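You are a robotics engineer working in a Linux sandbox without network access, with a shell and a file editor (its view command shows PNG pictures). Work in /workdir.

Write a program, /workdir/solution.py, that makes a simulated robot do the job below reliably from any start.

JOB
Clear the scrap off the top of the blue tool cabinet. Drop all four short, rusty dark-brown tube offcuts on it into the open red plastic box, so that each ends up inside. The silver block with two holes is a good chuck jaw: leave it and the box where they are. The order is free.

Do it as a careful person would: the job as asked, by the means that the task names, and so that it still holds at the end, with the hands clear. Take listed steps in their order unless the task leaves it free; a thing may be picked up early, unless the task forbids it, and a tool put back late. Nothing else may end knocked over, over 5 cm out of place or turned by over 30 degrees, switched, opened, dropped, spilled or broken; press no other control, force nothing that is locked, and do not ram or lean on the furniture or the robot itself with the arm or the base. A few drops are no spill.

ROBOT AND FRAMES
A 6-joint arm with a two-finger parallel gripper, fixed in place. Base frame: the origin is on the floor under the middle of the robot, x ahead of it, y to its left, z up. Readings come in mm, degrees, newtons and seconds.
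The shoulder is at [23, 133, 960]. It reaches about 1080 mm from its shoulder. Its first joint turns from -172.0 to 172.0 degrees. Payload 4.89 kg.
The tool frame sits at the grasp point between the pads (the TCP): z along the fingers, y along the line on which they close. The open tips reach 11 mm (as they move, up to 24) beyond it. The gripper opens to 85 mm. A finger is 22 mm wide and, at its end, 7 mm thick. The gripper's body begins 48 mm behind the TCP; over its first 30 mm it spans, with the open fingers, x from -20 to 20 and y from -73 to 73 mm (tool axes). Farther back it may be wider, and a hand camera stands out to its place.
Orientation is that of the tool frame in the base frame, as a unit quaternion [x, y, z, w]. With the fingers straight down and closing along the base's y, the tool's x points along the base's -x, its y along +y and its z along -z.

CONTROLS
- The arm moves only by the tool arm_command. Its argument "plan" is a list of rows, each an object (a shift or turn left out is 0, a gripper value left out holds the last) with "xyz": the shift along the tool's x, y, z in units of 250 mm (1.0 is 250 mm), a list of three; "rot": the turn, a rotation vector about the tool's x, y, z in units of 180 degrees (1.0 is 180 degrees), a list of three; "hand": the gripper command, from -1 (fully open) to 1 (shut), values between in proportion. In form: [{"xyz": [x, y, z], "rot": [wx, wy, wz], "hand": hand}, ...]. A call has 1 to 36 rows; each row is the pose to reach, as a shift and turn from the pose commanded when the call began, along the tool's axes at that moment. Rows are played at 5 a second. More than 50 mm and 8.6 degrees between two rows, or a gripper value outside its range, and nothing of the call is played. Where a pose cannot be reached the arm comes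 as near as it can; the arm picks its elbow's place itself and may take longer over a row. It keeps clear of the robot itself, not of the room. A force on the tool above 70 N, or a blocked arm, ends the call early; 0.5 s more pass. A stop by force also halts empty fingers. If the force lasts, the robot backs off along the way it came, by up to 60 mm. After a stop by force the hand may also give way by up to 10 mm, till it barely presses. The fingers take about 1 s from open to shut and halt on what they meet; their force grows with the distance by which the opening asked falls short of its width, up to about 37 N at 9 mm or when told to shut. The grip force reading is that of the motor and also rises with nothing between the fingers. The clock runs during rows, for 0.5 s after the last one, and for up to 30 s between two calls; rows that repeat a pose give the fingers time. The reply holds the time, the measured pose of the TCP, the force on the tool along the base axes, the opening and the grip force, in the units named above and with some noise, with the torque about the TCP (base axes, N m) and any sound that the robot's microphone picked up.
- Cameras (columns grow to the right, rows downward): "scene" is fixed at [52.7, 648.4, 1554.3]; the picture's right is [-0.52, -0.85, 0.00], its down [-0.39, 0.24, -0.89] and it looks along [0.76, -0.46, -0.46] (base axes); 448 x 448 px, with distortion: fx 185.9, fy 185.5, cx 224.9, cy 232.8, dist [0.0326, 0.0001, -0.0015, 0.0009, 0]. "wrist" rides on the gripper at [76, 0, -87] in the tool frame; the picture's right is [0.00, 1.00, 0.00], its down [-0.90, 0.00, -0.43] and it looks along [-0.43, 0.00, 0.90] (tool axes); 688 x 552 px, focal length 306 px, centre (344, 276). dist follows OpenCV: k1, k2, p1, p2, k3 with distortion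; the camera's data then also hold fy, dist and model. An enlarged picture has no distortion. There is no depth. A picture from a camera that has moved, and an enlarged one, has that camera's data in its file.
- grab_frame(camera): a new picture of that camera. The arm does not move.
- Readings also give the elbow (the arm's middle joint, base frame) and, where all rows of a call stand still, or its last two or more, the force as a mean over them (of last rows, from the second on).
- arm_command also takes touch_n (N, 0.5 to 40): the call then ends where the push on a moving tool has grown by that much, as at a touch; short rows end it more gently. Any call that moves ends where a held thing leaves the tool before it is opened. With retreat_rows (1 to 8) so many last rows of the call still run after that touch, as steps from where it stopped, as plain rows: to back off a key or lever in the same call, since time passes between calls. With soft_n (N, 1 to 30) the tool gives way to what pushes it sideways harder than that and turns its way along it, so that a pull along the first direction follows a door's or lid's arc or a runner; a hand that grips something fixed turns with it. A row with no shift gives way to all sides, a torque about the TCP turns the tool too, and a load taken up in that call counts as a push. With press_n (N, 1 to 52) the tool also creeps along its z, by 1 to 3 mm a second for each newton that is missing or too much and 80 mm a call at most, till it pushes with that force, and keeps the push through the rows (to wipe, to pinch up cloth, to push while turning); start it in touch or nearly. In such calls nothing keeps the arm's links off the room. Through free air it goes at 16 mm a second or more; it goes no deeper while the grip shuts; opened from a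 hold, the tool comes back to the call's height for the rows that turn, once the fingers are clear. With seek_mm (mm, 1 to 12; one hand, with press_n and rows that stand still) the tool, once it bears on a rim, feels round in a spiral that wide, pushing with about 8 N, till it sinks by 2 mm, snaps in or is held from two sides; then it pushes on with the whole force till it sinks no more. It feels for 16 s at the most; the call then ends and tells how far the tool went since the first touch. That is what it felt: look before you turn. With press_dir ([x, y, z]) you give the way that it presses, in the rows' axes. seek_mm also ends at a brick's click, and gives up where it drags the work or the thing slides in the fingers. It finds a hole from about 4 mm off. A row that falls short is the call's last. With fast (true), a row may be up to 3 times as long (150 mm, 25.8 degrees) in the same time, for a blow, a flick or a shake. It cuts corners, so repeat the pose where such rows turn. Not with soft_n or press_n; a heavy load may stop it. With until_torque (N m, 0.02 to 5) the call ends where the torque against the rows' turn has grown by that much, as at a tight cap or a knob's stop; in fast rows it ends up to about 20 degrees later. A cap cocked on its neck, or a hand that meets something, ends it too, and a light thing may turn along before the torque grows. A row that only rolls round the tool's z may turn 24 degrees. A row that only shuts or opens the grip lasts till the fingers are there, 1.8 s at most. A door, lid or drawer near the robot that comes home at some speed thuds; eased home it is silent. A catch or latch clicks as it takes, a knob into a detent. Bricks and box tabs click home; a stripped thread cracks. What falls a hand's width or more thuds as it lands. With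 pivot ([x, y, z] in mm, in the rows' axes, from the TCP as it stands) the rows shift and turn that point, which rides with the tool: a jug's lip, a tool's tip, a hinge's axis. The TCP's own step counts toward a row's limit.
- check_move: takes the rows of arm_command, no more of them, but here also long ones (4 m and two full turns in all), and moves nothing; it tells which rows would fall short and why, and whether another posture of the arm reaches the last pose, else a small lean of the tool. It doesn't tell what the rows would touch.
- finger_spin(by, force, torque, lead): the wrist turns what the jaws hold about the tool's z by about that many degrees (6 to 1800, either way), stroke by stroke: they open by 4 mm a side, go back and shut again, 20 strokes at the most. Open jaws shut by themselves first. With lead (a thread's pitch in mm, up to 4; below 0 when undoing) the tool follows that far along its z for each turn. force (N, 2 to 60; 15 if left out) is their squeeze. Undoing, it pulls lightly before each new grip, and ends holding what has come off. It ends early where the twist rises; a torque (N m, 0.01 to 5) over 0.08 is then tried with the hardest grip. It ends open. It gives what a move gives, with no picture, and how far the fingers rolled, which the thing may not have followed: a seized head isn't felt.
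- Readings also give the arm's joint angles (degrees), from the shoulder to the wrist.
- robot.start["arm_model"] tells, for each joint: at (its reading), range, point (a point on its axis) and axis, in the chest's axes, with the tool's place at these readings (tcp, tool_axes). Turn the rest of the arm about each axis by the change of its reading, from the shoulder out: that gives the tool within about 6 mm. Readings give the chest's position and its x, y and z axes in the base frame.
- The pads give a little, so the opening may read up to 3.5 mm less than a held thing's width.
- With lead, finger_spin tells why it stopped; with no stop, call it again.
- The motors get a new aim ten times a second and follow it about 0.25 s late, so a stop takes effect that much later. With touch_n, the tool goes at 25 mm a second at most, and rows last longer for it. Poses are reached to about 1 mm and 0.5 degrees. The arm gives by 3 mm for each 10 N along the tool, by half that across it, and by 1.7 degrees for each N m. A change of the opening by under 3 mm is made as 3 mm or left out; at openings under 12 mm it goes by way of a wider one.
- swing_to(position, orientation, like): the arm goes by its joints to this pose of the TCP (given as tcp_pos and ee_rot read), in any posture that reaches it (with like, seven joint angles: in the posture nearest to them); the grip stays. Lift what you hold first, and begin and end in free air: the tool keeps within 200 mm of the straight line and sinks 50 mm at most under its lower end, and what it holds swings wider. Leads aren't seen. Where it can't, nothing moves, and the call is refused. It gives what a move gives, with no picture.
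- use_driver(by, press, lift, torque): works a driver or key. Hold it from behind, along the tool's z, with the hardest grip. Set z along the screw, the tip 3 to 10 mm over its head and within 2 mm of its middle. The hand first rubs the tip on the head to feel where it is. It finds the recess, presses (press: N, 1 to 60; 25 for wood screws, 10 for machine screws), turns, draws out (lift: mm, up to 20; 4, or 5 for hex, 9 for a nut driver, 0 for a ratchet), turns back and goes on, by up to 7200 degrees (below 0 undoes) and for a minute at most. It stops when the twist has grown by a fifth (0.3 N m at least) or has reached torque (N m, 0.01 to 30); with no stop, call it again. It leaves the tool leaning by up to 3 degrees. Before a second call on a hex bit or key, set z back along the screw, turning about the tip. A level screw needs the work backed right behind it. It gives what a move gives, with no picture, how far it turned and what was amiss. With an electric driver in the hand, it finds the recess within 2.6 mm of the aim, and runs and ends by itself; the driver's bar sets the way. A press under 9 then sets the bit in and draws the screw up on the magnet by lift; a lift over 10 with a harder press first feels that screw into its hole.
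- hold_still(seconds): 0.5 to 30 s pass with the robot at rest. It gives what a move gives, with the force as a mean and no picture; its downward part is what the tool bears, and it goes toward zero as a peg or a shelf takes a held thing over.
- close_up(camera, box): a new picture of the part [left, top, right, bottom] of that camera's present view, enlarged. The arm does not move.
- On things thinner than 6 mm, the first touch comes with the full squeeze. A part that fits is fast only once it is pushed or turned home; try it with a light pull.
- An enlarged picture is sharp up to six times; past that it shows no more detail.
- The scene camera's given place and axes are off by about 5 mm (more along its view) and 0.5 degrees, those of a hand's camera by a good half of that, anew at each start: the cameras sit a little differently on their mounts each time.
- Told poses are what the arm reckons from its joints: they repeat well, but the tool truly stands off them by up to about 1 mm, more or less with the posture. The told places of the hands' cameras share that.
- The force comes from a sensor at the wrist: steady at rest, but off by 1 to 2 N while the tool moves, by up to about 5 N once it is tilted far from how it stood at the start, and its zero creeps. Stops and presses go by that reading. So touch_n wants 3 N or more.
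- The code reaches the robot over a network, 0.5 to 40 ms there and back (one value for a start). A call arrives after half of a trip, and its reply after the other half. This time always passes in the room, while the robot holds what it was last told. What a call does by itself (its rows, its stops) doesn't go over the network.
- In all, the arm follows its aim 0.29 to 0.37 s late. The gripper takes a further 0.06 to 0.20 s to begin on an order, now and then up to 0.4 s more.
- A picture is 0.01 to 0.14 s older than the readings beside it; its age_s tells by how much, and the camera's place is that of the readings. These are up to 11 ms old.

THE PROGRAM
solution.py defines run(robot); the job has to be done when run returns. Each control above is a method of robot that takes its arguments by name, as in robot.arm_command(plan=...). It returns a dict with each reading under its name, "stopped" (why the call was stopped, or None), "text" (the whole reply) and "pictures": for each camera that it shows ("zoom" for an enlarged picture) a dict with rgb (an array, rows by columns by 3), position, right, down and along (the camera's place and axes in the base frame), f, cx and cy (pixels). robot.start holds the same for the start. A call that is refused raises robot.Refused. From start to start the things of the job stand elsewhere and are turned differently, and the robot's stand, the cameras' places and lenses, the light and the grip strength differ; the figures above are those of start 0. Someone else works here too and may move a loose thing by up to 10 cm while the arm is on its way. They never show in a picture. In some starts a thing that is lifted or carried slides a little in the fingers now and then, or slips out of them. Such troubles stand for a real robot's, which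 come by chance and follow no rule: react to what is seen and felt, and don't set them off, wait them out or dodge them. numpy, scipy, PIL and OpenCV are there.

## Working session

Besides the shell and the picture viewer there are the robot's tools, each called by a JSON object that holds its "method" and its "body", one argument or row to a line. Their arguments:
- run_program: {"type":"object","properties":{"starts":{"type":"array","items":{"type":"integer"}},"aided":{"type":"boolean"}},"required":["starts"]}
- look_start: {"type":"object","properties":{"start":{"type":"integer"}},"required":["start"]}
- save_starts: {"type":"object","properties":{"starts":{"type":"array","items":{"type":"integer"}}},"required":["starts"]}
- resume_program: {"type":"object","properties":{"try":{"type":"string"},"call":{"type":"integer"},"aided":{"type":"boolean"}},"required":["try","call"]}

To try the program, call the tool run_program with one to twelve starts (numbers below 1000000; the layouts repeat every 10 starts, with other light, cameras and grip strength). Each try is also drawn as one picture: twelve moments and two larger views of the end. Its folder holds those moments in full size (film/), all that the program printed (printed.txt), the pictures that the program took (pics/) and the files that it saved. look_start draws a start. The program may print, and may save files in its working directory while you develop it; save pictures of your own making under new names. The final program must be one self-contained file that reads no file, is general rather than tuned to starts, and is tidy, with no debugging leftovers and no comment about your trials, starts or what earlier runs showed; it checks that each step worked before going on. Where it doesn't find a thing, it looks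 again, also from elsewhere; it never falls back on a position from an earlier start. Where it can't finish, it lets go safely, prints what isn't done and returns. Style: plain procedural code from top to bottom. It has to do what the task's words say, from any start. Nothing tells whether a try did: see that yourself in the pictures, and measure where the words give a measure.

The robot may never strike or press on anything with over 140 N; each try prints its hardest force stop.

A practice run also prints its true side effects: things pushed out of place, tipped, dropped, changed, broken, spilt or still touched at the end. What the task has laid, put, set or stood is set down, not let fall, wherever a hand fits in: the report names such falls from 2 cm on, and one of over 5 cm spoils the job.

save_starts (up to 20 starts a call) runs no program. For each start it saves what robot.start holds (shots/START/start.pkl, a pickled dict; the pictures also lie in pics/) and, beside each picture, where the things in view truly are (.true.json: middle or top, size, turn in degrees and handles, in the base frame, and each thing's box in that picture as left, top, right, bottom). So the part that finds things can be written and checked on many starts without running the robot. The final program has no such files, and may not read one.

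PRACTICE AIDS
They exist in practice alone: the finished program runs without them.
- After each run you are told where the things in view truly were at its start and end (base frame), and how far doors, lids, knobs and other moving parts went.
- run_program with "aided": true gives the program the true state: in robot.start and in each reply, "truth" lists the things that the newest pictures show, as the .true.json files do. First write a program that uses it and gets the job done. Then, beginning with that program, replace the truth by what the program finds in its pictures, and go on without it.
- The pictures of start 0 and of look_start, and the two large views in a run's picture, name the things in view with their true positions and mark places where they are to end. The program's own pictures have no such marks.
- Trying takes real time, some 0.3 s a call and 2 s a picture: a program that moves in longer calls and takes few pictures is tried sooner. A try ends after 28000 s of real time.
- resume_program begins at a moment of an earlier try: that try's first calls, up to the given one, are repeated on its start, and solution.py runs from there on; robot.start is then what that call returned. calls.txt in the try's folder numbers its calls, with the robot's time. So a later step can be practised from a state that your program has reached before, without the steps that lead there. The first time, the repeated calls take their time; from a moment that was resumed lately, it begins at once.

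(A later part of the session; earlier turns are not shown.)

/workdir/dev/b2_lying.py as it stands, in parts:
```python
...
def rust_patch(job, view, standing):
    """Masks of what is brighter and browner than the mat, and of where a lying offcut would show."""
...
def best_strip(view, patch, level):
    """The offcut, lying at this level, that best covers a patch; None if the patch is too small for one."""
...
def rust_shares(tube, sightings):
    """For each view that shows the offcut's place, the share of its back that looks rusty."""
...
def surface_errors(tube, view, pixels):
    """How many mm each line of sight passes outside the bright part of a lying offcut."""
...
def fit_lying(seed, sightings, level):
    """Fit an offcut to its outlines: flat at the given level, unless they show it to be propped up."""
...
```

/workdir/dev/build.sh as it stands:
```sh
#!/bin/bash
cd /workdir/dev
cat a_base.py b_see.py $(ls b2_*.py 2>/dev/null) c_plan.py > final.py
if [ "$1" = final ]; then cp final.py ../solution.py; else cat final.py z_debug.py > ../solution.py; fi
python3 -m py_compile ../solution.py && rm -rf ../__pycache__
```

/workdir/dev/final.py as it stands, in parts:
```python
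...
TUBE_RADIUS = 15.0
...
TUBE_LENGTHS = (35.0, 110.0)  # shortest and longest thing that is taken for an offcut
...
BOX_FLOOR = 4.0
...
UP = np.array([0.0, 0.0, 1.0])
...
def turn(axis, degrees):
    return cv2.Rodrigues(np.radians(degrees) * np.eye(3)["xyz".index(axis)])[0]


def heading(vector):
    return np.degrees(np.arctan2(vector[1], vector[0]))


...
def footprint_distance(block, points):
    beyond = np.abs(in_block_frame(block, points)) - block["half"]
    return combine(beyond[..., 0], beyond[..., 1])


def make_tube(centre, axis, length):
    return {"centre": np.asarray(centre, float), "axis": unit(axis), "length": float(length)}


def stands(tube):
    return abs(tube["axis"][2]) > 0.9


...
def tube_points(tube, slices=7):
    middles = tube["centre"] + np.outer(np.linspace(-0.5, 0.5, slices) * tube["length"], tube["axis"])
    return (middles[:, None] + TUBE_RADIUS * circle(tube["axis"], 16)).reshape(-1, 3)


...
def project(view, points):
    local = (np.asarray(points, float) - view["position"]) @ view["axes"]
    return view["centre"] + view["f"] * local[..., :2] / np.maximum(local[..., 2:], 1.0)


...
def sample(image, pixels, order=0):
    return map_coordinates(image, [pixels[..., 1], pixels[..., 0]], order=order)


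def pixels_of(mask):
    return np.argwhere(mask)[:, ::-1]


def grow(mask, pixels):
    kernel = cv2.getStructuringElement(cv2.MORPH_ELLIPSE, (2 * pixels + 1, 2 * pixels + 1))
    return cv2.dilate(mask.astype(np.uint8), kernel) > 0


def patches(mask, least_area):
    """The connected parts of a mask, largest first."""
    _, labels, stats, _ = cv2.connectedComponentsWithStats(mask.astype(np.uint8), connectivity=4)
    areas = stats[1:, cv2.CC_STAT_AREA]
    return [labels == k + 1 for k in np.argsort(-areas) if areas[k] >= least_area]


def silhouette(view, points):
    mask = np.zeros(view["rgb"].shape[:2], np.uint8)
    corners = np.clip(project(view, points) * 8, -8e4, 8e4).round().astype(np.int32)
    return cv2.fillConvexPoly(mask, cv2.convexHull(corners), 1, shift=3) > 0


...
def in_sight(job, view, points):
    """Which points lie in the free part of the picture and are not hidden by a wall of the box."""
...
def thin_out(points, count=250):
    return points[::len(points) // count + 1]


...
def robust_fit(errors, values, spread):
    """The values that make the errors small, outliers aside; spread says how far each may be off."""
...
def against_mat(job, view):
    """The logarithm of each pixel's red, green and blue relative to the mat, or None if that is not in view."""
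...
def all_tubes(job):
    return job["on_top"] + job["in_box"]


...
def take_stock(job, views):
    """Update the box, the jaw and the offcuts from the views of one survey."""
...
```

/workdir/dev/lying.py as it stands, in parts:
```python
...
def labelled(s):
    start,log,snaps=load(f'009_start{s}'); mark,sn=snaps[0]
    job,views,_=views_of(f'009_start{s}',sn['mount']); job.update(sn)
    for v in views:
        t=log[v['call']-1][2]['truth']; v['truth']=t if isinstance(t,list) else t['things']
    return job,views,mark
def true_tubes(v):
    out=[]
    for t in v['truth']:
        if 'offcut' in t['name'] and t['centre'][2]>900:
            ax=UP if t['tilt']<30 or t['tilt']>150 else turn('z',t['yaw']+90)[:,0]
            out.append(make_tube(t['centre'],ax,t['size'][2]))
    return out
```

```bash
cd /workdir/dev && cat b2_lying.py && cat c_plan.py && cat z_debug.py
```

```text
# ---------------------------------------------------------------- lying offcuts

def rust_patch(job, view, standing):
    """Masks of what is brighter and browner than the mat, and of where a lying offcut would show."""
    colours = against_mat(job, view)
    if colours is None:
        return {"view": view, "rust": np.zeros_like(view["free"]), "open": np.zeros_like(view["free"])}
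    r, g, b = colours
    height, width = g.shape
    points = on_level(view, pixels_of(np.ones((height, width))[::2, ::2]) * 2 + 0.5, job["cabinet"]["top"] + 20)
    shown = np.uint8(in_sight(job, view, points) & (footprint_distance(job["cabinet"], points) < 12))
    shown = cv2.resize(shown.reshape(g[::2, ::2].shape), (width, height), interpolation=cv2.INTER_NEAREST) > 0
    for tube in standing:
        shown &= ~silhouette(view, tube_points(tube))
    rust = shown & (r - b + 0.3 * g > 0.15) & (r - b > 0) & (r - b < 0.6) & (g > -0.2)
    if job["jaw"]:
        rust &= ~(grow(silhouette(view, block_corners(job["jaw"], job["cabinet"]["top"])), 2) & (g - b < 0.025))
    rust = cv2.morphologyEx(cv2.medianBlur(np.uint8(rust), 3), cv2.MORPH_OPEN, np.ones((5, 5)))
    return {"view": view, "rust": rust > 0, "open": ~grow(~shown, 3)}


def best_strip(view, patch, level):
    """The offcut, lying at this level, that best covers a patch; None if the patch is too small for one."""
    points = on_level(view, pixels_of(patch), level)
    profile = np.concatenate([np.full(9, -1), [0], np.ones(27), [0], np.full(9, -1)])
    options = []
    for yaw in range(0, 180, 5):
        across = points @ turn("z", yaw)[:, 1]
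        fits = np.convolve(np.bincount(np.round(across - across.min()).astype(int)), profile)
        options.append((fits.max(), yaw, across.min() + fits.argmax() - len(profile) // 2))
    _, yaw, middle = max(options)
    along, across, _ = (points @ turn("z", yaw)).T
    strip = np.abs(across - middle) < TUBE_RADIUS
    first, last = np.quantile(along[strip], [0.01, 0.99])
    if not TUBE_LENGTHS[0] < last - first < 2 * TUBE_LENGTHS[1] or across[strip].std() < 4.5:
        return None
    return make_tube(turn("z", yaw) @ [(first + last) / 2, middle, level], turn("z", yaw)[:, 0], min(last - first, TUBE_LENGTHS[1]))


def rust_shares(tube, sightings):
    """For each view that shows the offcut's place, the share of its back that looks rusty."""
    spine = tube["centre"] + np.outer(np.linspace(-0.4, 0.4, 9) * tube["length"], tube["axis"])
    back = np.vstack([spine + 8 * UP + side * np.cross(UP, tube["axis"]) for side in (-8, 0, 8)])
    shares = []
    for sighting in sightings:
        pixels = project(sighting["view"], back)
        shown = sample(sighting["open"], pixels)
        if shown.mean() > 0.4:
            shares.append(sample(sighting["rust"], pixels)[shown].mean())
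    return shares


def surface_errors(tube, view, pixels):
    """How many mm each line of sight passes outside the bright part of a lying offcut."""
    directions, offset, axis = rays(view, pixels), view["position"] - tube["centre"], tube["axis"]
    flat, side = directions - np.outer(directions @ axis, axis), offset - (offset @ axis) * axis
    speed = (flat ** 2).sum(1) + 1e-9
    nearest = -(flat @ side) / speed
    miss = np.linalg.norm(side + nearest[:, None] * flat, axis=1)
    entry = nearest - np.sqrt((TUBE_RADIUS ** 2 - np.minimum(miss, LIT_RADIUS) ** 2) / speed)
    return np.maximum(miss - LIT_RADIUS, np.abs(offset @ axis + entry * (directions @ axis)) - tube["length"] / 2)


def fit_lying(seed, sightings, level):
    """Fit an offcut to its outlines: flat at the given level, unless they show it to be propped up."""
    outlines = []
    for sighting in sightings:
        pixels = pixels_of(sighting["rust"] & grow(~sighting["rust"], 1) & sighting["open"])
        outlines.append((sighting["view"], pixels[np.abs(surface_errors(seed, sighting["view"], pixels)) < 9]))

    def build(x, y, z, yaw, pitch, length):
        return make_tube([x, y, z], (turn("z", yaw) @ turn("y", pitch))[:, 0], length)

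    def errors(values):
        tube = build(*values)
        return np.concatenate([surface_errors(tube, view, pixels) for view, pixels in outlines])

    values = robust_fit(errors, np.array([*seed["centre"], heading(seed["axis"]), 0, seed["length"]]), [8, 8, 6, 8, 5, 10])
    if values[2] < level + 9 and abs(values[4]) < 11:
        values[[2, 4]] = level, 0
        values = robust_fit(errors, values, [8, 8, 0, 8, 0, 10])
    return build(*values)


def find_lying(job, views, standing):
    """The offcuts that lie on the mat, on other things or in the box."""
    sightings, tubes = [rust_patch(job, view, standing) for view in views], []
    level = job["cabinet"]["top"] + TUBE_RADIUS
    for sighting in sightings[::-1] * 2:
        view = sighting["view"]
        for patch in patches(sighting["rust"], 150):
            strip = best_strip(view, patch & sighting["rust"], level) if (patch & sighting["rust"]).any() else None
            if strip is None:
                continue
            sight = strip["centre"] - view["position"]
            seeds = [dict(strip, centre=strip["centre"] + sight * rise / sight[2]) for rise in range(0, 57, 4)]
            seed = max(seeds, key=lambda tube: sum(rust_shares(tube, sightings)) - tube["centre"][2] / 300)
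            tube = fit_lying(seed, sightings, level + BOX_FLOOR * (footprint_distance(job["box"], seed["centre"]) < 0))
            shares = rust_shares(tube, sightings)
            if shares and max(shares) > 0.7 and np.mean(shares) > 0.4 and TUBE_LENGTHS[0] < tube["length"] < TUBE_LENGTHS[1]:
                tubes.append(dict(tube, views=views))
                for other in sightings:
                    covered = grow(silhouette(other["view"], tube_points(tube)), 1)
                    other.update(rust=other["rust"] & ~covered, open=other["open"] & ~grow(covered, 2))
    return tubes


# ---------------------------------------------------------------- keeping clear

def wall_distance(cabinet, points):
    """Distance from the wall, which rises just behind the cabinet's far edge."""
    sides = turn("z", cabinet["yaw"])[:2, :2]
    k = np.abs(sides[0]).argmax()
    return cabinet["half"][k] + WALL_BEHIND_MAT - (points[:, :2] - cabinet["centre"]) @ (sides[:, k] * np.sign(sides[0, k]))


def room_distance(job, points, tubes):
    """Distance of each point from the wall, the walls of the box, the jaw and the given offcuts."""
    box, jaw = job["box"], job["jaw"]
    distances = [wall_distance(job["cabinet"], points),
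                 combine(np.abs(footprint_distance(box, points) + 3) - 3, points[:, 2] - box["top"] - 3)]
    if jaw is not None:
        distances.append(combine(footprint_distance(jaw, points), points[:, 2] - jaw["top"]))
    return np.min(distances + [tube_distance(tube, points) for tube in tubes], 0)


def clearance(job, poses, shape, tubes, enough=LEAST_GAP):
    """The least gap that the arm and the shape (points in the tool frame) keep in these poses."""
    gap = min(room_distance(job, position + shape[::23] @ axes.T, tubes).min() for position, axes in poses[::3])
    if gap < enough:
        return gap
    stances = [posture(job["arm"], pose) for pose in poses]
    if not all(within_reach(stance) for stance in stances):
        return -np.inf
    for (position, axes), stance in zip(poses, stances):
        gap = min(gap, room_distance(job, position + shape @ axes.T, tubes).min(),
                  (room_distance(job, stance["balls"], tubes) - stance["radii"]).min() - 5)
        if gap < enough:
            break
    return gap


def poses_along(job, waypoints, step_mm=20.0):
    poses = [waypoints[0]]
    for waypoint in waypoints[1:]:
        poses += poses_between(job["arm"], poses[-1], waypoint, step_mm, 10.0)
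    return poses


def all_tubes(job):
    return job["on_top"] + job["in_box"]


def route(job, start, goal, shape):
    """Waypoints through free air: straight if that is clear, else turning nearer to the robot."""
    options = [[goal]]
    for back in (60, 130, 220):
        middle = (start[0] + goal[0]) / 2
        middle[:2] -= back * unit(middle[:2] - job["arm"]["base"][:2])
        middle[2] = max(start[0][2], goal[0][2], job["box"]["top"] + 110)
        halfway = poses_along(job, [start, goal])
        options += [[(middle, halfway[len(halfway) // 2][1]), goal], [(middle, start[1]), (middle, goal[1]), goal]]
    best, best_gap = None, 0.0
    for waypoints in options:
        gap = clearance(job, poses_along(job, [start] + waypoints, 30.0)[1:], shape, all_tubes(job), best_gap)
        if gap > best_gap:
            best, best_gap = waypoints, gap
        if gap > GOOD_GAP:
            break
    return best


def travel(job, goal, opening):
    shape = hand_points(opening)
    waypoints = route(job, present_pose(job), goal, shape)
    return waypoints is not None and move(job, waypoints, opening)


# ---------------------------------------------------------------- surveying

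def camera_pose(job, eye, yaw, pitch):
    axes = turn("y", -pitch) @ turn("z", yaw) @ FINGERS_DOWN
    return eye - axes @ job["camera"]["offset"], axes


def survey_spots(job):
    """Places where an offcut could be, and how much each matters."""
    top = job["cabinet"]["top"]
    mat = block_grid(job["cabinet"], top + 25, 25, 15)
    mat = mat[footprint_distance(job["box"], mat) > 14]
    floor = block_grid(job["box"], top + 25, 40, 20)
    return np.vstack([mat, floor]), np.concatenate([np.ones(len(mat)), np.full(len(floor), float(job["lifted"] > 0))])


def well_seen(job, view, spots):
    """How well a view shows each spot, from 0 to 1: steeply from above is best."""
    sight = view["position"] - spots
    steep = sight[:, 2] / np.linalg.norm(sight, axis=1)
    return in_sight(job, view, spots) * in_sight(job, view, spots + 50 * UP) * np.clip((steep - 0.65) / 0.25, 0, 1)


def next_view(job, views, yaws):
    """Go to the viewpoint that shows most of what the views so far show least, and look."""
    camera, top = job["camera"], job["cabinet"]["top"]
    spots, worth = survey_spots(job)
    for view in views:
        worth = worth * (1 - 0.8 * well_seen(job, view, spots))
    options = []
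    for eye, yaw, pitch in itertools.product(block_grid(job["cabinet"], top + 430, 70, 10), yaws, (0, 12, 24, 36)):
        pose = camera_pose(job, eye, yaw, pitch)
        if within_reach(posture(job["arm"], pose)) and all(np.linalg.norm(eye - view["position"]) > 80 for view in views):
            view = dict(camera, position=eye, axes=pose[1] @ camera["axes"])
            effort = np.linalg.norm(pose[0] - present_pose(job)[0]) / 3000 + pitch / 300
            options.append((worth @ well_seen(job, view, spots) * (1 - effort), pose))
    for _, pose in sorted(options, key=lambda option: -option[0])[:40]:
        if clearance(job, [pose], hand_points(FULL_OPENING), [], 40) >= 40 and travel(job, pose, FULL_OPENING):
            return [look(job)]
    return []


def first_survey(job):
    """Find the cabinet and the box, and calibrate the hand camera. Returns the views, or None."""
    position, axes = present_pose(job)
    picture = job["reading"]["pictures"]["wrist"]
    job["camera"] = {"offset": axes.T @ (picture["position"] - position)}
    for y, pitch in ((-130, 9), (100, 9), (-300, 9), (-130, 22), (-130, 0)):
        move(job, [camera_pose(job, np.array([460.0, y, NOMINAL_TOP + 520]), 0, pitch)], FULL_OPENING)
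        views = [look(job)]
        job["box"] = guess_box(views[0])
        job["cabinet"] = job["box"] and fit_cabinet(job["box"], views, NOMINAL_TOP)
        if job["cabinet"]:
            break
    else:
        return None
    job["camera"].update(axes=present_pose(job)[1].T @ views[0]["axes"], f=views[0]["f"], centre=views[0]["centre"],
                         free=~grow(~views[0]["free"], 12))
    pads = sight_pads(job, views[0])
    for yaw in (80, -80):
        views += next_view(job, views, [yaw])
    job["mount"] = calibrate(pads, [ring for view in views for ring in find_rings(job, view)])
    views = [remount(view, job["mount"]) for view in views]
    top = mat_height(job["cabinet"], views)
    job["cabinet"] = fit_cabinet(job["box"], views, top)
    job["box"] = fit_box(job, dict(job["box"], top=top + NOMINAL_BOX_HEIGHT), views, True)
    return views


def take_stock(job, views):
    """Update the box, the jaw and the offcuts from the views of one survey."""
    if not all(box_agrees(job, view) for view in views):
        job["box"] = fit_box(job, job["box"], views[-2:], False)
    for view in views:
        job["jaw"] = find_jaw(job, view) or job["jaw"]
        if "rings" not in view:
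            view["rings"] = find_rings(job, view)
    groups = group_rings([ring for view in views for ring in view["rings"]])
    tubes = [standing_tube(job, group) for group in groups if sum(ring["trust"] for ring in group) > SURE_RING]
    tubes += find_lying(job, views, tubes)
    job["on_top"] = [tube for tube in tubes if footprint_distance(job["box"], tube["centre"]) > 0]
    job["in_box"] = [tube for tube in tubes if footprint_distance(job["box"], tube["centre"]) <= 0]


def survey(job, views):
    """Look from more and more places until all offcuts and the jaw are accounted for."""
    for _ in range(7):
        if len(views) >= 2:
            take_stock(job, views)
            if len(all_tubes(job)) >= OFFCUTS and job["jaw"]:
                return
        views = views + next_view(job, views, (0, 45, -45, 90, -90))
    take_stock(job, views)


# ---------------------------------------------------------------- picking up

def tool_axes(yaw, tilt, roll=0.0):
    """Fingers down, then tilted about the line on which they close, rolled about the other level line, and yawed."""
    return turn("z", yaw) @ turn("x", roll) @ turn("y", -tilt) @ FINGERS_DOWN


def standing_grips(job, tube):
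    ahead = heading(tube["centre"] - job["arm"]["base"])
    for yaw, tilt, roll in itertools.product(range(-150, 151, 10), range(-48, 49, 8), (0, -6, 6, -12, 12)):
        axes = tool_axes(ahead + yaw, tilt, roll)
        for depth, shallow in ((30, 0), (19, 1.5), (8, 4)):
            position = tube_top(tube) - UP * min(depth, tube["length"] - 31)
            for opening, narrow in ((58, 0), (46, 1)):
                yield abs(tilt) / 10 + abs(yaw) / 90 + abs(roll) / 3 + shallow + narrow, (position, axes), opening


def grip_options(job, tube):
    """Ways to grip an offcut as (cost, pose, opening), cheapest first; those like a failed one cost more."""
    failed = [axes for centre, axes in job["failed"] if np.linalg.norm(centre - tube["centre"]) < 12]
    return sorted([(cost + 4 * sum(np.sum(axes * pose[1]) > 2.9 for axes in failed), pose, opening)
                   for cost, pose, opening in standing_grips(job, tube)], key=lambda option: option[0])


def ways_out(job, tube, grip):
    """Paths from the grip to just above the offcut and on to where it hangs higher than the box."""
    position, axes = grip
    rise = tube_points(tube)[:, 2].max() + 34 - position[2]
    climb = job["box"]["top"] + 40 - job["cabinet"]["top"] - rise
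    inward = np.append(unit(job["cabinet"]["centre"] - position[:2]), 0)
    homeward = np.append(unit(job["arm"]["base"][:2] - position[:2]), 0)
    backward = axes[:, 2] / axes[2, 2]
    for first, second, lean in ((UP, UP + 0.2 * inward, 0), (UP, UP, 0), (UP, backward, 0), (UP, UP + 0.6 * homeward, 0),
                                (backward, backward, 0), (UP, UP, 12), (UP, UP + 0.15 * homeward, 22)):
        above = position + rise * first
        leaning = Rotation.from_rotvec(lean * np.cross(UP, homeward), degrees=True).as_matrix() @ axes
        yield [grip, (above, axes), (above + climb * second, leaning)]


def plan_pick(job, tube, to_beat):
    """The grip and way out with the widest gap for their cost, if that beats the given score."""
    others = [other for other in all_tubes(job) if other is not tube]
    hands, shut, best = {}, hand_points(2 * TUBE_RADIUS), None
    for cost, grip, opening in grip_options(job, tube):
        discount = np.exp(-cost / GOOD_GAP)
        needed = max(LEAST_GAP, 1.03 * to_beat / discount)
        if needed >= GOOD_GAP:
            break
        if opening not in hands:
            hands[opening] = hand_points(opening)
        widest = min(GOOD_GAP, clearance(job, [grip], hands[opening], others + [tube], needed))
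        if widest <= needed:
            continue
        loaded = np.vstack([shut, (tube_points(tube) - grip[0]) @ grip[1]])
        for way in ways_out(job, tube, grip):
            poses = poses_along(job, way)
            gap = min(widest, clearance(job, poses, hands[opening], others + [tube], needed))
            if gap > needed:
                gap = min(gap, clearance(job, poses, loaded, others, needed))
            if gap > needed:
                needed, to_beat = gap + 0.3, gap * discount
                best = {"score": to_beat, "gap": gap, "tube": tube, "opening": opening, "way": way}
            if needed >= widest:
                break
    return best


def choose_pick(job):
    """The plan for the offcut that is easiest to get at."""
    best = None
    for tube in job["on_top"]:
        best = plan_pick(job, tube, best["score"] if best else 0.0) or best
    return best


def recheck(job, plan, close):
    """Look again on the way in and correct the aim. False if things are no longer as planned."""
    view, tube = look(job), plan["tube"]
    jaw = find_jaw(job, view)
    if not box_agrees(job, view) or jaw and job["jaw"] and np.linalg.norm(jaw["centre"] - job["jaw"]["centre"]) > 10:
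        return False
    seen = None
    for ring in find_rings(job, view):
        nearest = min(all_tubes(job), key=lambda known: np.linalg.norm(tube_top(known) - ring["point"]))
        if np.linalg.norm((tube_top(nearest) - ring["point"]) * [1, 1, 0.6]) > 12:
            if footprint_distance(job["box"], ring["point"]) > 0:
                return False
        elif nearest is tube:
            seen = standing_tube(job, [ring] if close else tube["rings"] + [ring])
    if seen is None:
        return not close and not in_sight(job, view, tube_top(tube) + 20 * circle(UP, 8)).all()
    shift = (seen["centre"] - tube["centre"]) * [1, 1, 0]
    plan["way"] = [(position + shift, axes) for position, axes in plan["way"]]
    tube.update(centre=tube["centre"] + shift, rings=seen["rings"])
    return True


def pick(job, plan):
    """Grip the offcut and lift it to carrying height. Returns it in the tool frame, or None."""
    tube = plan["tube"]
    if not travel(job, plan["way"][2], plan["opening"]) or not recheck(job, plan, False):
        job["failed"].append((tube["centre"], plan["way"][0][1]))
        return None
    ready = move(job, plan["way"][1:2], touch=True) and recheck(job, plan, True)
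    if ready and move(job, [plan["way"][1], plan["way"][0]], touch=True):
        set_grip(job, 0)
        if holds_something(job):
            position, axes = present_pose(job)
            job["on_top"] = [other for other in job["on_top"] if other is not tube]
            job["lifted"] += 1
            if move(job, plan["way"][1:], step_mm=25) and holds_something(job):
                held = make_tube(axes.T @ (tube["centre"] - position), axes.T @ tube["axis"], tube["length"])
                return dict(held, tilt=heading([-axes[2, 2], -axes[2, 0]]))
        set_grip(job, plan["opening"])
    job["failed"].append((tube["centre"], plan["way"][0][1]))
    height = present_pose(job)[0][2]
    move(job, [pose for pose in plan["way"][1:] if pose[0][2] > height] or plan["way"][2:], step_mm=25)
    return None


# ---------------------------------------------------------------- putting into the box

def plan_drop(job, held):
    """Where to let go: waypoints to above a free spot of the box, and the pose on its floor."""
    start = present_pose(job)
    floor, rim = job["cabinet"]["top"] + BOX_FLOOR, job["box"]["top"]
    load = tube_points(held)
    shape = np.vstack([hand_points(48), load])
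    options = []
    for spin, lean in itertools.product(range(-180, 180, 30), (0, -15, 15, -30, 30)):
        axes = tool_axes(heading(start[1][:, 1]) - 90 + spin, held["tilt"] + lean)
        hang = -(load @ axes[2]).min()
        for spot in block_grid(job["box"], floor + hang, 25, 55):
            cost = abs(spin) / 30 + abs(lean) / 2 + np.linalg.norm((spot - start[0])[:2]) / 60
            options.append((cost, spot, axes))
    best, score = None, -np.inf
    for cost, spot, axes in sorted(options, key=lambda option: option[0]):
        needed = max(LEAST_GAP, score + cost + 0.5)
        if needed >= 24:
            break
        low, high = (spot, axes), (spot + UP * (rim + 40 - floor), axes)
        if not within_reach(posture(job["arm"], high)):
            continue
        gap = min(24, clearance(job, poses_along(job, [low, high], 35), shape, job["in_box"], needed))
        waypoints = gap > needed and route(job, start, high, shape)
        if waypoints:
            best, score = (waypoints, low), gap - cost
    return best


def deliver(job, held):
    """Carry the offcut over the box, lower it till it touches the floor, let go and withdraw."""
    for _ in range(4):
        drop = plan_drop(job, held)
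        if drop is None:
            break
        waypoints, (spot, axes) = drop
        if not move(job, waypoints, step_mm=35) and not holds_something(job):
            return
        view = look(job)
        if not box_agrees(job, view):
            job["box"] = fit_box(job, job["box"], [view], False)
            continue
        move(job, [(spot - 10 * UP, axes)], touch=True)
        blocked = holds_something(job) and present_pose(job)[0][2] > spot[2] + 35
        if not blocked:
            set_grip(job, 48)
        move(job, waypoints[-1:], step_mm=30)
        if not blocked:
            return
        job["in_box"].append(make_tube(spot, UP, TUBE_LENGTHS[1]))


# ---------------------------------------------------------------- the job

def run(robot):
    job = {"robot": robot, "reading": robot.start, "arm": arm_geometry(robot.start), "mount": np.zeros(6),
           "cabinet": None, "box": None, "jaw": None, "on_top": [], "in_box": [], "lifted": 0, "failed": []}
    views = first_survey(job)
    if views is None:
        print("Not done: the cabinet with the red box was not found; no offcut was moved.")
        return
    survey(job, views)
    for _ in range(MOST_ATTEMPTS):
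        plan = choose_pick(job)
        if plan is None:
            break
        held = pick(job, plan)
        if held:
            deliver(job, held)
        survey(job, [])
    if job["on_top"] or len(job["in_box"]) < OFFCUTS:
        print(f"Not done: {len(job['in_box'])} of {OFFCUTS} offcuts seen in the box, {len(job['on_top'])} on the cabinet.")
    else:
        print(f"Done: all {OFFCUTS} offcuts are in the box.")


import pickle as _pickle, time as _time, traceback as _tb
np.set_printoptions(precision=1, suppress=True, linewidth=220)
_run = run
_f = open("log.txt", "w")
def _p(*a): print(*a, file=_f, flush=True)
_log, _snaps = [], []
class _Proxy:
    def __init__(self, robot):
        self._r = robot; self.start = robot.start; self.Refused = robot.Refused
    def __getattr__(self, name):
        def call(**kw):
            r = getattr(self._r, name)(**kw)
            _log.append((name, kw, r))
            if name == "arm_command":
                if r["stopped"] and not ("touch_n" in kw and "as much as was asked" in r["stopped"] and r["grasp_force"] > 8): print(f"#{len(_log)} t={r['time']} {r['tcp_pos']} w={r['grip_width']} f={r['force']}", r["stopped"][:110], r.get("sound", ""))
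                _p(f"  #{len(_log)} t={r['time']} rows={len(kw['plan'])} {'touch' if 'touch_n' in kw else ''} tcp={r['tcp_pos']} w={r['grip_width']} g={r['grasp_force']} f={r['force']}", r["stopped"] or "", r.get("sound", ""))
            else:
                _p(f"  #{len(_log)} {name}")
            return r
        return call
def _fmt(t): return f"{'S' if stands(t) else 'L'}{t['centre']}L{t['length']:.0f}" + ("" if stands(t) else f"@{heading(t['axis']):.0f}")
def _wrap(name, show):
    f = globals()[name]
    def g(*a, **k):
        t = _time.process_time(); r = f(*a, **k)
        if name == "recheck" and not r: print(f"#{len(_log)} recheck False", a[2])
        _p(name, f"({_time.process_time()-t:.1f}s)", show(r, *a)); return r
    globals()[name] = g
def _stock(r, job, *a):
    _snaps.append((len(_log), {k: _strip(v) for k, v in job.items() if k not in ("robot", "reading")}))
    return f"top {' '.join(map(_fmt, job['on_top']))} | in {' '.join(map(_fmt, job['in_box']))} | box {block_values(job['box'])} jaw {job['jaw'] and job['jaw']['centre']}"
def _strip(v):
    if isinstance(v, list): return [_strip(x) for x in v]
    if isinstance(v, dict): return {k: _strip(x) for k, x in v.items() if k not in ("rings", "view", "views")}
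    return v
_wrap("first_survey", lambda r, job: f"mount {job['mount']} cab {job['cabinet'] and block_values(job['cabinet'])}")
_wrap("take_stock", _stock)
_wrap("choose_pick", lambda p, job: p and f"{_fmt(p['tube'])} score {p['score']:.1f} gap {p['gap']:.1f} open {p['opening']} z {p['way'][0][1][:,2].round(2).tolist()} yaw {heading(p['way'][0][1][:,1])-90:.0f} {p['way'][0][0]} {p['way'][2][0]}")
_wrap("recheck", lambda r, job, p, *a: f"{r} {_fmt(p['tube'])}")
_wrap("plan_drop", lambda r, *a: r and f"{len(r[0])} {r[1][0]} z {r[1][1][:,2].round(2).tolist()}")
def run(robot):
    try:
        _run(_Proxy(robot))
    finally:
        _pickle.dump((robot.start, _log, _snaps), open("log.pkl", "wb"))
```

```bash
cd /workdir/dev && cat lying.py t13.py replay.py t10.py t11.py data.py x_scatter.py; ls /workdir /workdir/runs* | head -60; nproc
```

```text
exec(open('/workdir/dev/replay.py').read())
def labelled(s):
    start,log,snaps=load(f'009_start{s}'); mark,sn=snaps[0]
    job,views,_=views_of(f'009_start{s}',sn['mount']); job.update(sn)
    for v in views:
        t=log[v['call']-1][2]['truth']; v['truth']=t if isinstance(t,list) else t['things']
    return job,views,mark
def true_tubes(v):
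    out=[]
    for t in v['truth']:
        if 'offcut' in t['name'] and t['centre'][2]>900:
            ax=UP if t['tilt']<30 or t['tilt']>150 else turn('z',t['yaw']+90)[:,0]
            out.append(make_tube(t['centre'],ax,t['size'][2]))
    return out
exec(open('lying.py').read())
import sys
def cmp(t,T):
    q=min(T,key=lambda q:np.linalg.norm(q['centre']-t['centre'])); d=t['centre']-q['centre']
    if stands(t): return f"S{'' if stands(q) and np.linalg.norm(d)<6 else '!!'+str(t['centre'])}"
    a=np.degrees(np.arccos(min(1,abs(t['axis']@q['axis']))))
    return f"L{'b' if footprint_distance(job['box'],t['centre'])<0 else ''}(u{d@q['axis']:.1f} v{d@np.cross(UP,q['axis']):.1f} z{d[2]:.0f} a{a:.0f} l{t['length']-q['length']:.0f})"+('!!'+str(t['centre']) if np.linalg.norm(d)>10 else '')
for s in (20,21,22,24,25,26,27,28):
    job,views,mark=labelled(s); jaw0=job['jaw']; views=[v for v in views if v['call']>mark]
    T=list({tuple(t['centre']):t for v in views for t in true_tubes(v)}.values())
    print(s,'truth',''.join('S' if stands(t) else 'L' for t in T))
    for idx in [(0,),(0,1),(2,3),(0,1,2,3)]+[(0,1,k) for k in range(4,len(views)) if s not in(21,27,28) or k<0][1::2]:
        t0=time.time(); take_stock(job,[views[k] for k in idx])
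        print('   ',idx,f'{time.time()-t0:.1f}s',*[cmp(t,T) for t in all_tubes(job)],'jaw',np.linalg.norm(job['jaw']['centre']-jaw0['centre']).round(1))
"""helpers: rebuild views from a run's log.pkl"""
exec(open('/workdir/dev/final.py').read())
import pickle, glob, time
np.set_printoptions(precision=1,suppress=True,linewidth=200)
class Fake:
    def grab_frame(self,camera): return self.r
def load(d):
    start,log,snaps=pickle.load(open(f'/workdir/runs/{d}/log.pkl','rb'))
    return start,log,snaps
def views_of(d,mount=None,upto=None,only=None):
    start,log,snaps=load(d)
    job={'robot':Fake(),'mount':np.zeros(6) if mount is None else mount,'reading':start,'arm':arm_geometry(start),'jaw':None,'lifted':0,'on_top':[],'in_box':[]}
    views=[]
    for k,(name,kw,r) in enumerate(log,1):
        if name=='grab_frame':
            if only and k not in only: continue
            job['robot'].r=r; v=look(job); v['call']=k; v['reading']=job['reading']; views.append(v)
            if upto and len(views)>=upto: break
        elif 'tcp_pos' in r: job['reading']=r
    return job,views,snaps
def save(name,ims,cols=3):
    ims=[np.clip(i,0,255).astype(np.uint8) for i in ims]
    while len(ims)%cols: ims.append(np.zeros_like(ims[0]))
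    cv2.imwrite('/workdir/pics/'+name+'.png',np.vstack([np.hstack(ims[k:k+cols]) for k in range(0,len(ims),cols)])[:,:,::-1])
exec(open('replay.py').read())
from data import truth
J=pickle.load(open('jobs.pkl','rb'))
def truejob(s):
    job=dict(J[s]); tubes,box=truth(s)
    job['on_top']=[make_tube([t[0],t[1],(t[2]+960)/2],UP,t[2]-960) for t in tubes]; job['in_box']=[]
    return job
if __name__=='__main__':
  for s,k in ((3,2),(9,0)):
    job=truejob(s); tube=job['on_top'][k]; res=[]
    hands={o:hand_points(o) for o in (46,40)}
    for yaw,tilt,roll,depth,o in itertools.product(range(-180,180,10),range(-56,57,8),(-12,-8,-4,0,4,8,12),(19,8),(46,)):
        axes=turn('z',yaw)@turn('x',roll)@turn('y',-tilt)@FINGERS_DOWN
        pose=(tube_top(tube)-UP*depth,axes)
        st=posture(job['arm'],pose)
        if not within_reach(st): continue
        a=(room_distance(job,st['balls'],[])-st['radii']).min()
        if a<0: continue
        g=room_distance(job,pose[0]+hands[o]@axes.T,[]).min()
        res.append((min(g,a-5),g,a,yaw,tilt,roll,depth,o,st['spare'],st['roll']))
    res.sort(reverse=True)
    print(s)
    for r0 in (0,4,8,12):
        for r in [r for r in res if abs(r[5])==r0][:4]: print('  ',np.array(r))
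__name__='x'
exec(open('t10.py').read())
print(len(hand_points(46)))
for s in range(10):
    job=truejob(s); job['failed']=[]; print(s)
    while job['on_top']:
        t=time.time(); p=choose_pick(job)
        if not p: print('   NO PLAN',[t['centre'] for t in job['on_top']],time.time()-t); break
        T=tube_top(p['tube']); A=p['way'][0][1]
        if p['score']<9.5: print(f"    {time.time()-t:.1f}s",T,f"score {p['score']:.1f} gap {p['gap']:.1f} open {p['opening']}",A[:,2].round(2).tolist(),'yaw',round(heading(A[:,1])-90),'roll',round(np.degrees(np.arcsin(A[2,1]))),'depth',round(T[2]-p['way'][0][0][2]),p['way'][2][0],p['way'][2][1][:,2].round(2).tolist())
        job['on_top']=[t for t in job['on_top'] if t is not p['tube']]
import pickle, json, numpy as np
def truth(s):
    seen={}
    for k in (s%10,s%10+10):
      for c in ['scene','wrist']:
        for t in json.load(open(f'/workdir/shots/{k}/pics/000_{c}.true.json'))['things']:
            seen[tuple(t['centre'])]=t
    tubes=[np.array(t['centre'][:2]+[t['foot_top_z'][1]]) for t in seen.values() if 'offcut' in t['name']]
    box=[t for t in seen.values() if 'box' in t['name']][0]
    return tubes,box

# practice only: tips offcuts over in varied places and saves labelled views
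import pickle as _pk
def run(robot):
    class P:
        start = robot.start; Refused = robot.Refused; log = []
        def __getattr__(self, name):
            def call(**kw):
                r = getattr(robot, name)(**kw); P.log.append((name, kw, r)); return r
            return call
    rng = np.random.default_rng(int(abs(robot.start["pictures"]["wrist"]["rgb"].sum())) % 100000)
    job = {"robot": P(), "reading": robot.start, "arm": arm_geometry(robot.start), "mount": np.zeros(6),
           "cabinet": None, "box": None, "jaw": None, "on_top": [], "in_box": [], "lifted": 0, "failed": []}
    views = first_survey(job); survey(job, views)
    dropped = 0
    for _ in range(6):
        if dropped >= 3: break
        plan = choose_pick(job)
        if plan is None: break
        held = pick(job, plan)
        if not held:
            survey(job, []); continue
        p, a = present_pose(job)
        if dropped == 0:
            goal = (np.array([job["box"]["centre"][0] - 40, job["box"]["centre"][1] + rng.uniform(-60, 100), p[2]]), tool_axes(0, held["tilt"] + 25))
        else:
            goal = (p + [0, 0, -rng.uniform(0, 30)], a)
        if dropped < 2:
            goal = (goal[0], goal[1] @ turn("y", -20))
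        move(job, [goal]); set_grip(job, 85); dropped += 1
        print("dropped at", present_pose(job)[0].round())
    mark = len(P.log); vs = []
    for k in range(4):
        vs += next_view(job, vs, (0, 45, -45, 90, -90))
    truth = P.log[-1][2].get("truth")
    seen = {}
    for name, kw, r in P.log[mark:]:
        if name == "grab_frame":
            t = r["truth"]
            for th in (t if isinstance(t, list) else t["things"]): seen[tuple(np.round(th["centre"]))] = th
    for th in seen.values():
        if "offcut" in th["name"] and th["tilt"] > 30 and footprint_distance(job["box"], np.array(th["centre"])) > 0:
            c = np.array(th["centre"], float)
            for dz in (235, 150):
                pose = (c + [0, 0, dz], tool_axes(rng.uniform(-60, 60), rng.choice([0, 10, 20])))
                if clearance(job, [pose], hand_points(58), job["on_top"]) > 15 and travel(job, pose, 58): look(job)
            move(job, [(present_pose(job)[0] * [1, 1, 0] + [-30, 0, 1230], present_pose(job)[1])])
    def strip(v):
        if isinstance(v, list): return [strip(x) for x in v]
        if isinstance(v, dict): return {k: strip(x) for k, x in v.items() if k not in ("rings", "view", "views")}
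        return v
    _pk.dump((robot.start, P.log, [(mark, {k: strip(v) for k, v in job.items() if k not in ("robot", "reading")})]), open("log.pkl", "wb"))
/workdir:
dev
hull.py
kin.py
m1.py
mont.py
pics
runs
shots
solution.py
start0

/workdir/runs:
002_start2
003_start3
004_start0
004_start1
004_start2
004_start3
004_start4
004_start5
004_start6
004_start7
004_start8
004_start9
005_start11
005_start12
005_start13
005_start19
005_start8
006_start9
007_start0
007_start2
007_start5
008_start1
008_start2
008_start3
008_start4
008_start6
008_start7
008_start8
008_start9
009_start20
009_start21
009_start22
009_start24
009_start25
009_start26
009_start27
009_start28
2
```

```bash
cd /workdir/dev && cat > t14.py <<'EOF'
exec(open('lying.py').read())
# features over the back of true and false lying detections
def feats(job,t,views):
    out=[]
    spine = t["centre"] + np.outer(np.linspace(-0.4, 0.4, 9) * t["length"], t["axis"])
    back = np.vstack([spine + 8 * UP + side * np.cross(UP, t["axis"]) for side in (-8, 0, 8)])
    for v in views:
        c=against_mat(job,v)
        if c is None: continue
        ok=in_sight(job,v,back)
        if ok.mean()<0.5: continue
        r,g,b=[sample(x,project(v,back[ok])) for x in c]
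        out.append(f"[g{np.median(g):.2f} rb{np.median(r-b):.2f} gb{np.median(g-b):.2f}]")
    return ' '.join(out)
for s in (20,21,22,24,25,26,27,28):
    job,views,mark=labelled(s); jaw0=job['jaw']; views=[v for v in views if v['call']>mark]
    T=list({tuple(t['centre']):t for v in views for t in true_tubes(v)}.values())
    print(s)
    for t in T:
        if not stands(t): print('  true',t['centre'],'box' if footprint_distance(job['box'],t['centre'])<0 else '',feats(job,t,views[:4]))
    for idx in [(0,),(0,1),(2,3),(0,1,2,3)]:
        take_stock(job,[views[k] for k in idx])
        for t in all_tubes(job):
            if not stands(t) and min(np.linalg.norm(q['centre']-t['centre']) for q in T)>14:
                print('  FALSE',idx,t['centre'],t['length']//1,feats(job,t,[views[k] for k in idx]))
EOF
./build.sh && python3 t14.py
```

```text
20
  true [650.   8. 975.]  [g0.69 rb0.20 gb0.05] [g0.89 rb0.20 gb0.06]
  true [640.  66. 975.]  [g0.83 rb0.14 gb0.05] [g0.98 rb0.16 gb0.05]
  true [ 752. -189.  979.] box [g0.74 rb0.27 gb0.05] [g0.83 rb0.26 gb0.06] [g0.74 rb0.23 gb0.05] [g0.52 rb0.30 gb0.07]
  FALSE (0,) [ 569.3 -149.5  975. ] 75.0 [g0.39 rb0.06 gb0.01]
  FALSE (0, 1) [ 569.3 -149.5  975. ] 75.0 [g0.39 rb0.06 gb0.01]
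21
  true [ 826. -179.  979.] box [g0.56 rb0.35 gb0.06] [g0.44 rb0.36 gb0.07] [g0.61 rb0.22 gb0.06] [g0.75 rb0.33 gb0.06]
  FALSE (0,) [952.2 212.4 977. ] 81.0 [g0.33 rb0.12 gb0.04]
  FALSE (0, 1) [947.4 202.9 977. ] 60.0 [g0.23 rb0.14 gb0.04] [g0.15 rb0.11 gb0.05]
  FALSE (2, 3) [946.4 214.2 977. ] 76.0 [g0.19 rb-0.03 gb-0.02] [g0.33 rb0.16 gb0.04]
22
  true [ 571. -311.  979.] box [g0.56 rb0.33 gb0.06] [g0.69 rb0.25 gb0.05] [g0.83 rb0.22 gb0.04] [g0.57 rb0.25 gb0.05]
  true [594. 131. 975.]  [g0.88 rb0.13 gb0.06] [g0.71 rb0.09 gb0.04] [g0.68 rb0.10 gb0.05]
24
  true [685. 101. 975.]  [g0.87 rb0.12 gb0.05] [g0.83 rb0.09 gb0.05] [g0.84 rb0.10 gb0.04]
  true [ 611.   34. 1015.]  [g0.99 rb0.12 gb0.04] [g0.85 rb0.09 gb0.05] [g0.83 rb0.10 gb0.05]
  FALSE (0,) [608.8  27.6 976. ] 84.0 [g0.96 rb0.13 gb0.04]
  FALSE (2, 3) [627.1  47.2 976. ] 91.0 [g0.82 rb0.10 gb0.05]
25
  true [764. 155. 975.]  [g0.68 rb0.05 gb0.04] [g0.60 rb0.10 gb0.05] [g0.74 rb0.07 gb0.04] [g0.75 rb0.07 gb0.04]
  true [ 767. -239.  979.] box [g0.49 rb0.34 gb0.05] [g0.67 rb0.30 gb0.06] [g0.43 rb0.32 gb0.06] [g0.67 rb0.27 gb0.06]
  true [621.  69. 975.]  [g0.90 rb0.10 gb0.04] [g0.93 rb0.12 gb0.04] [g1.07 rb0.12 gb0.04]
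  true [594.  14. 975.]  [g0.73 rb0.12 gb0.05] [g0.91 rb0.18 gb0.06] [g0.67 rb0.12 gb0.05] [g0.82 rb0.14 gb0.04]
  FALSE (2, 3) [535.6 -85.7 976. ] 41.0 [g0.14 rb0.06 gb0.01] [g0.47 rb0.04 gb0.01]
26
  true [ 720. -207.  979.] box [g0.57 rb0.23 gb0.05] [g0.50 rb0.26 gb0.06] [g0.60 rb0.25 gb0.05] [g0.60 rb0.17 gb0.05]
  FALSE (2, 3) [ 537.6 -284.6  976. ] 46.0 [g0.45 rb0.02 gb0.00] [g0.08 rb-0.01 gb-0.00]
27
  true [ 838. -241.  979.] box [g0.46 rb0.33 gb0.05] [g0.57 rb0.23 gb0.05] [g0.61 rb0.22 gb0.05] [g0.52 rb0.22 gb0.05]
28
  true [633.  77. 975.]  [g0.82 rb0.12 gb0.05] [g0.88 rb0.08 gb0.04] [g0.89 rb0.10 gb0.04] [g0.91 rb0.12 gb0.05]
  true [ 740. -318.  979.] box [g0.66 rb0.34 gb0.05] [g0.84 rb0.21 gb0.05] [g0.69 rb0.30 gb0.05] [g0.69 rb0.31 gb0.06]
```

```bash
cd /workdir/dev && cp -r /workdir/dev /workdir/dev_backup1 && python3 - <<'EOF'
import re
s=open('b2_lying.py').read()
s=s.replace('''        return {"view": view, "rust": np.zeros_like(view["free"]), "open": np.zeros_like(view["free"])}
''','''        nothing = np.zeros_like(view["free"])
        return {"view": view, "rust": nothing, "lit": nothing, "open": nothing}
''')
s=s.replace('''    return {"view": view, "rust": rust > 0, "open": ~grow(~shown, 3)}
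''','''    return {"view": view, "rust": rust > 0, "lit": (rust > 0) & (g > 0.35) & (g - b > 0.02), "open": ~grow(~shown, 3)}
''')
s=s.replace('''def rust_shares(tube, sightings):
    """For each view that shows the offcut's place, the share of its back that looks rusty."""''','''def shares_of(tube, sightings, mask):
    """For each view that shows the offcut's place, the share of its back that lies in a mask."""''')
s=s.replace('shares.append(sample(sighting["rust"], pixels)[shown].mean())\n    return shares','shares.append(sample(sighting[mask], pixels)[shown].mean())\n    return np.array(shares)')
a=s.index('def fit_lying'); 
s=s[:a]+'''def fit_lying(seed, sightings, level=None):
    """Fit an offcut to its outlines. Given a level, it lies flat there unless they show it propped up."""
    outlines = []
    for sighting in sightings:
        pixels = pixels_of(sighting["rust"] & grow(~sighting["rust"], 1) & sighting["open"])
        outlines.append((sighting["view"], thin_out(pixels[np.abs(surface_errors(seed, sighting["view"], pixels)) < 9])))

    def build(x, y, z, yaw, pitch, length):
        return make_tube([x, y, z], (turn("z", yaw) @ turn("y", pitch))[:, 0], length)

    def errors(values):
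        tube = build(*values)
        return np.concatenate([surface_errors(tube, view, pixels) for view, pixels in outlines])

    values = np.array([*seed["centre"], heading(seed["axis"]), -np.degrees(np.arcsin(seed["axis"][2])), seed["length"]])
    if level is not None:
        values = robust_fit(errors, values, [8, 8, 6, 8, 5, 10])
        if values[2] < level + 9 and abs(values[4]) < 11:
            values[[2, 4]] = level, 0
    return build(*robust_fit(errors, values, [8, 8, 0, 8, 0, 10]))


def find_lying(job, views, standing):
    """The offcuts that lie on the mat, on other things or in the box."""
    sightings, tubes = [rust_patch(job, view, standing) for view in views], []
    level = job["cabinet"]["top"] + TUBE_RADIUS
    for sighting in sightings[::-1] * 2:
        view = sighting["view"]
        for patch in patches(sighting["rust"], 150):
            strip = best_strip(view, patch & sighting["rust"], level) if (patch & sighting["rust"]).any() else None
            if strip is None:
                continue
            sight = strip["centre"] - view["position"]
            seeds = [dict(strip, centre=strip["centre"] + sight * rise / sight[2]) for rise in range(0, 57, 4)]
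            seed = max(seeds, key=lambda tube: shares_of(tube, sightings, "rust").sum() - tube["centre"][2] / 300)
            tube = fit_lying(seed, sightings, level + BOX_FLOOR * (footprint_distance(job["box"], seed["centre"]) < 0))
            rust, lit = shares_of(tube, sightings, "rust"), shares_of(tube, sightings, "lit")
            if ((rust > 0.7) & (lit > 0.5)).any() and rust.mean() > 0.4 and TUBE_LENGTHS[0] < tube["length"] < TUBE_LENGTHS[1]:
                tubes.append(dict(tube, doubtful=(rust > 0.6).sum() < 2))
                for other in sightings:
                    covered = grow(silhouette(other["view"], tube_points(tube)), 1)
                    other.update(rust=other["rust"] & ~covered, open=other["open"] & ~grow(covered, 2))
    return tubes


'''
open('b2_lying.py','w').write(s)
EOF
./build.sh && python3 t13.py
```

```text
20 truth SLLL
    (0,) 0.8s S L(u0.9 v-1.3 z0 a0 l2) L(u-1.3 v0.9 z0 a1 l1) Lb(u-2.5 v-1.9 z0 a5 l1) jaw 0.5
    (0, 1) 1.1s S L(u0.2 v-1.2 z0 a0 l1) L(u-1.0 v0.7 z0 a1 l1) Lb(u-1.9 v-1.5 z0 a5 l-0) jaw 0.2
    (2, 3) 0.7s Lb(u-2.3 v-0.3 z0 a0 l1) jaw 0.2
    (0, 1, 2, 3) 1.3s S L(u0.2 v-1.2 z0 a0 l1) L(u-1.0 v0.7 z0 a1 l1) Lb(u-2.3 v0.2 z0 a1 l1) jaw 0.2
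    (0, 1, 5) 1.4s S L(u0.7 v-0.6 z0 a0 l2) L(u-1.4 v0.4 z0 a0 l2) Lb(u-1.9 v-1.5 z0 a5 l-0) jaw 0.1
21 truth SLS
    (0,) 0.4s S!![772.2 176.5 989.1] Lb(u-0.2 v-0.6 z2 a2 l-0) jaw 0.6
    (0, 1) 0.9s S Lb(u0.7 v-1.3 z2 a0 l-5) jaw 0.6
    (2, 3) 0.6s S Lb(u-0.4 v-1.5 z2 a6 l1) jaw 1.2
    (0, 1, 2, 3) 0.4s S S Lb(u-0.2 v-1.5 z2 a5 l0) jaw 1.2
22 truth LSSL
    (0,) 0.4s S S L(u0.0 v-0.0 z4 a0 l-1) Lb(u7.1 v-0.4 z4 a14 l4) jaw 1.1
    (0, 1) 0.5s S S L(u2.3 v0.3 z4 a0 l2) Lb(u-3.0 v1.1 z4 a5 l-1) jaw 1.8
    (2, 3) 0.6s S S!![594.5  83.8 994.7] L(u3.0 v1.2 z4 a0 l-3) Lb(u-1.4 v-1.9 z4 a0 l-1) jaw 3.0
    (0, 1, 2, 3) 0.6s S S L(u0.8 v0.4 z4 a0 l-1) Lb(u-1.9 v-2.1 z4 a5 l-1) jaw 3.0
    (0, 1, 5) 0.7s S S L(u5.4 v0.0 z4 a1 l7) Lb(u-3.0 v1.1 z4 a5 l-1) jaw 3.3
24 truth SSLL
    (0,) 0.8s S S L(u0.3 v1.6 z1 a0 l0) L(u6.7 v-0.7 z-39 a3 l10)!![608.8  27.6 976. ] jaw 0.0
    (0, 1) 1.2s S S L(u0.5 v-1.5 z-0 a1 l2) L(u0.3 v1.3 z1 a0 l1) jaw 0.0
    (2, 3) 0.7s S L(u-16.5 v12.7 z-39 a2 l17)!![627.1  47.2 976. ] L(u-2.1 v-0.1 z1 a1 l6) jaw 0.0
    (0, 1, 2, 3) 1.8s S S L(u-7.5 v-1.6 z1 a3 l17) L(u-1.2 v1.2 z1 a0 l4) jaw 0.0
    (0, 1, 5) 1.8s S S L(u0.9 v1.5 z1 a0 l0) L(u4.1 v-2.0 z5 a7 l7) jaw 0.0
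    (0, 1, 7) 1.7s S S L(u0.3 v-1.5 z-1 a1 l2) L(u0.6 v1.4 z1 a0 l0) jaw 0.0
25 truth LLLL
    (0,) 0.5s L(u0.2 v-0.3 z1 a1 l1) L(u-0.3 v0.5 z1 a1 l1) L(u0.5 v2.7 z1 a4 l1) Lb(u0.2 v-1.4 z1 a8 l-1) jaw 0.5
    (0, 1) 0.9s L(u0.5 v0.6 z1 a1 l0) L(u0.1 v0.5 z1 a1 l1) L(u-0.1 v0.2 z1 a0 l1) Lb(u-0.2 v1.8 z1 a1 l-2) jaw 0.5
    (2, 3) 1.2s L(u0.3 v-0.4 z1 a1 l1) L(u2.4 v1.1 z1 a1 l-2) L(u-0.7 v2.5 z1 a0 l3) Lb(u-0.3 v0.6 z1 a8 l0) jaw 0.6
    (0, 1, 2, 3) 1.9s L(u0.5 v0.1 z1 a0 l1) L(u1.8 v0.8 z1 a1 l-2) L(u-0.2 v1.0 z1 a0 l1) Lb(u-0.5 v1.9 z1 a1 l-1) jaw 0.6
    (0, 1, 5) 1.1s L(u-1.0 v0.6 z1 a0 l3) L(u0.6 v0.4 z1 a1 l0) L(u0.1 v0.5 z1 a1 l1) Lb(u-0.2 v1.8 z1 a1 l-2) jaw 0.6
    (0, 1, 7) 1.2s L(u1.1 v0.5 z1 a1 l1) L(u0.6 v0.4 z1 a1 l1) L(u-0.0 v0.5 z1 a0 l-0) Lb(u-0.2 v1.8 z1 a1 l-2) jaw 0.5
26 truth LSSS
    (0,) 0.6s S S S Lb(u0.6 v3.0 z1 a3 l-0) jaw 0.6
    (0, 1) 0.7s S S S Lb(u0.8 v-0.7 z1 a1 l-0) jaw 1.9
    (2, 3) 1.1s S S Lb(u1.2 v-0.6 z1 a1 l-3) jaw 0.6
    (0, 1, 2, 3) 1.9s S S S Lb(u1.2 v-0.6 z1 a0 l-2) jaw 0.6
    (0, 1, 5) 0.9s S S S Lb(u0.8 v-0.7 z1 a1 l-0) jaw 1.9
27 truth SLS
    (0,) 0.8s S S Lb(u1.2 v2.1 z2 a11 l-4) jaw 0.6
    (0, 1) 1.1s S S Lb(u2.3 v-0.9 z2 a2 l-3) jaw 0.5
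    (2, 3) 0.6s Lb(u1.7 v1.3 z2 a2 l-1) jaw 0.5
    (0, 1, 2, 3) 1.4s S S Lb(u2.1 v0.4 z2 a0 l-2) jaw 0.5
28 truth SLL
    (0,) 0.5s S L(u-1.4 v2.2 z-1 a0 l2) jaw 0.6
    (0, 1) 0.8s S L(u-1.4 v2.1 z-1 a0 l2) Lb(u-1.1 v-0.6 z-1 a0 l-1) jaw 0.6
    (2, 3) 0.9s S L(u-1.2 v0.6 z-1 a0 l2) Lb(u-1.3 v-0.7 z-1 a1 l-2) jaw 0.5
    (0, 1, 2, 3) 1.1s S L(u-1.3 v1.3 z-1 a0 l2) Lb(u-0.8 v-0.7 z-1 a1 l-1) jaw 0.5
```

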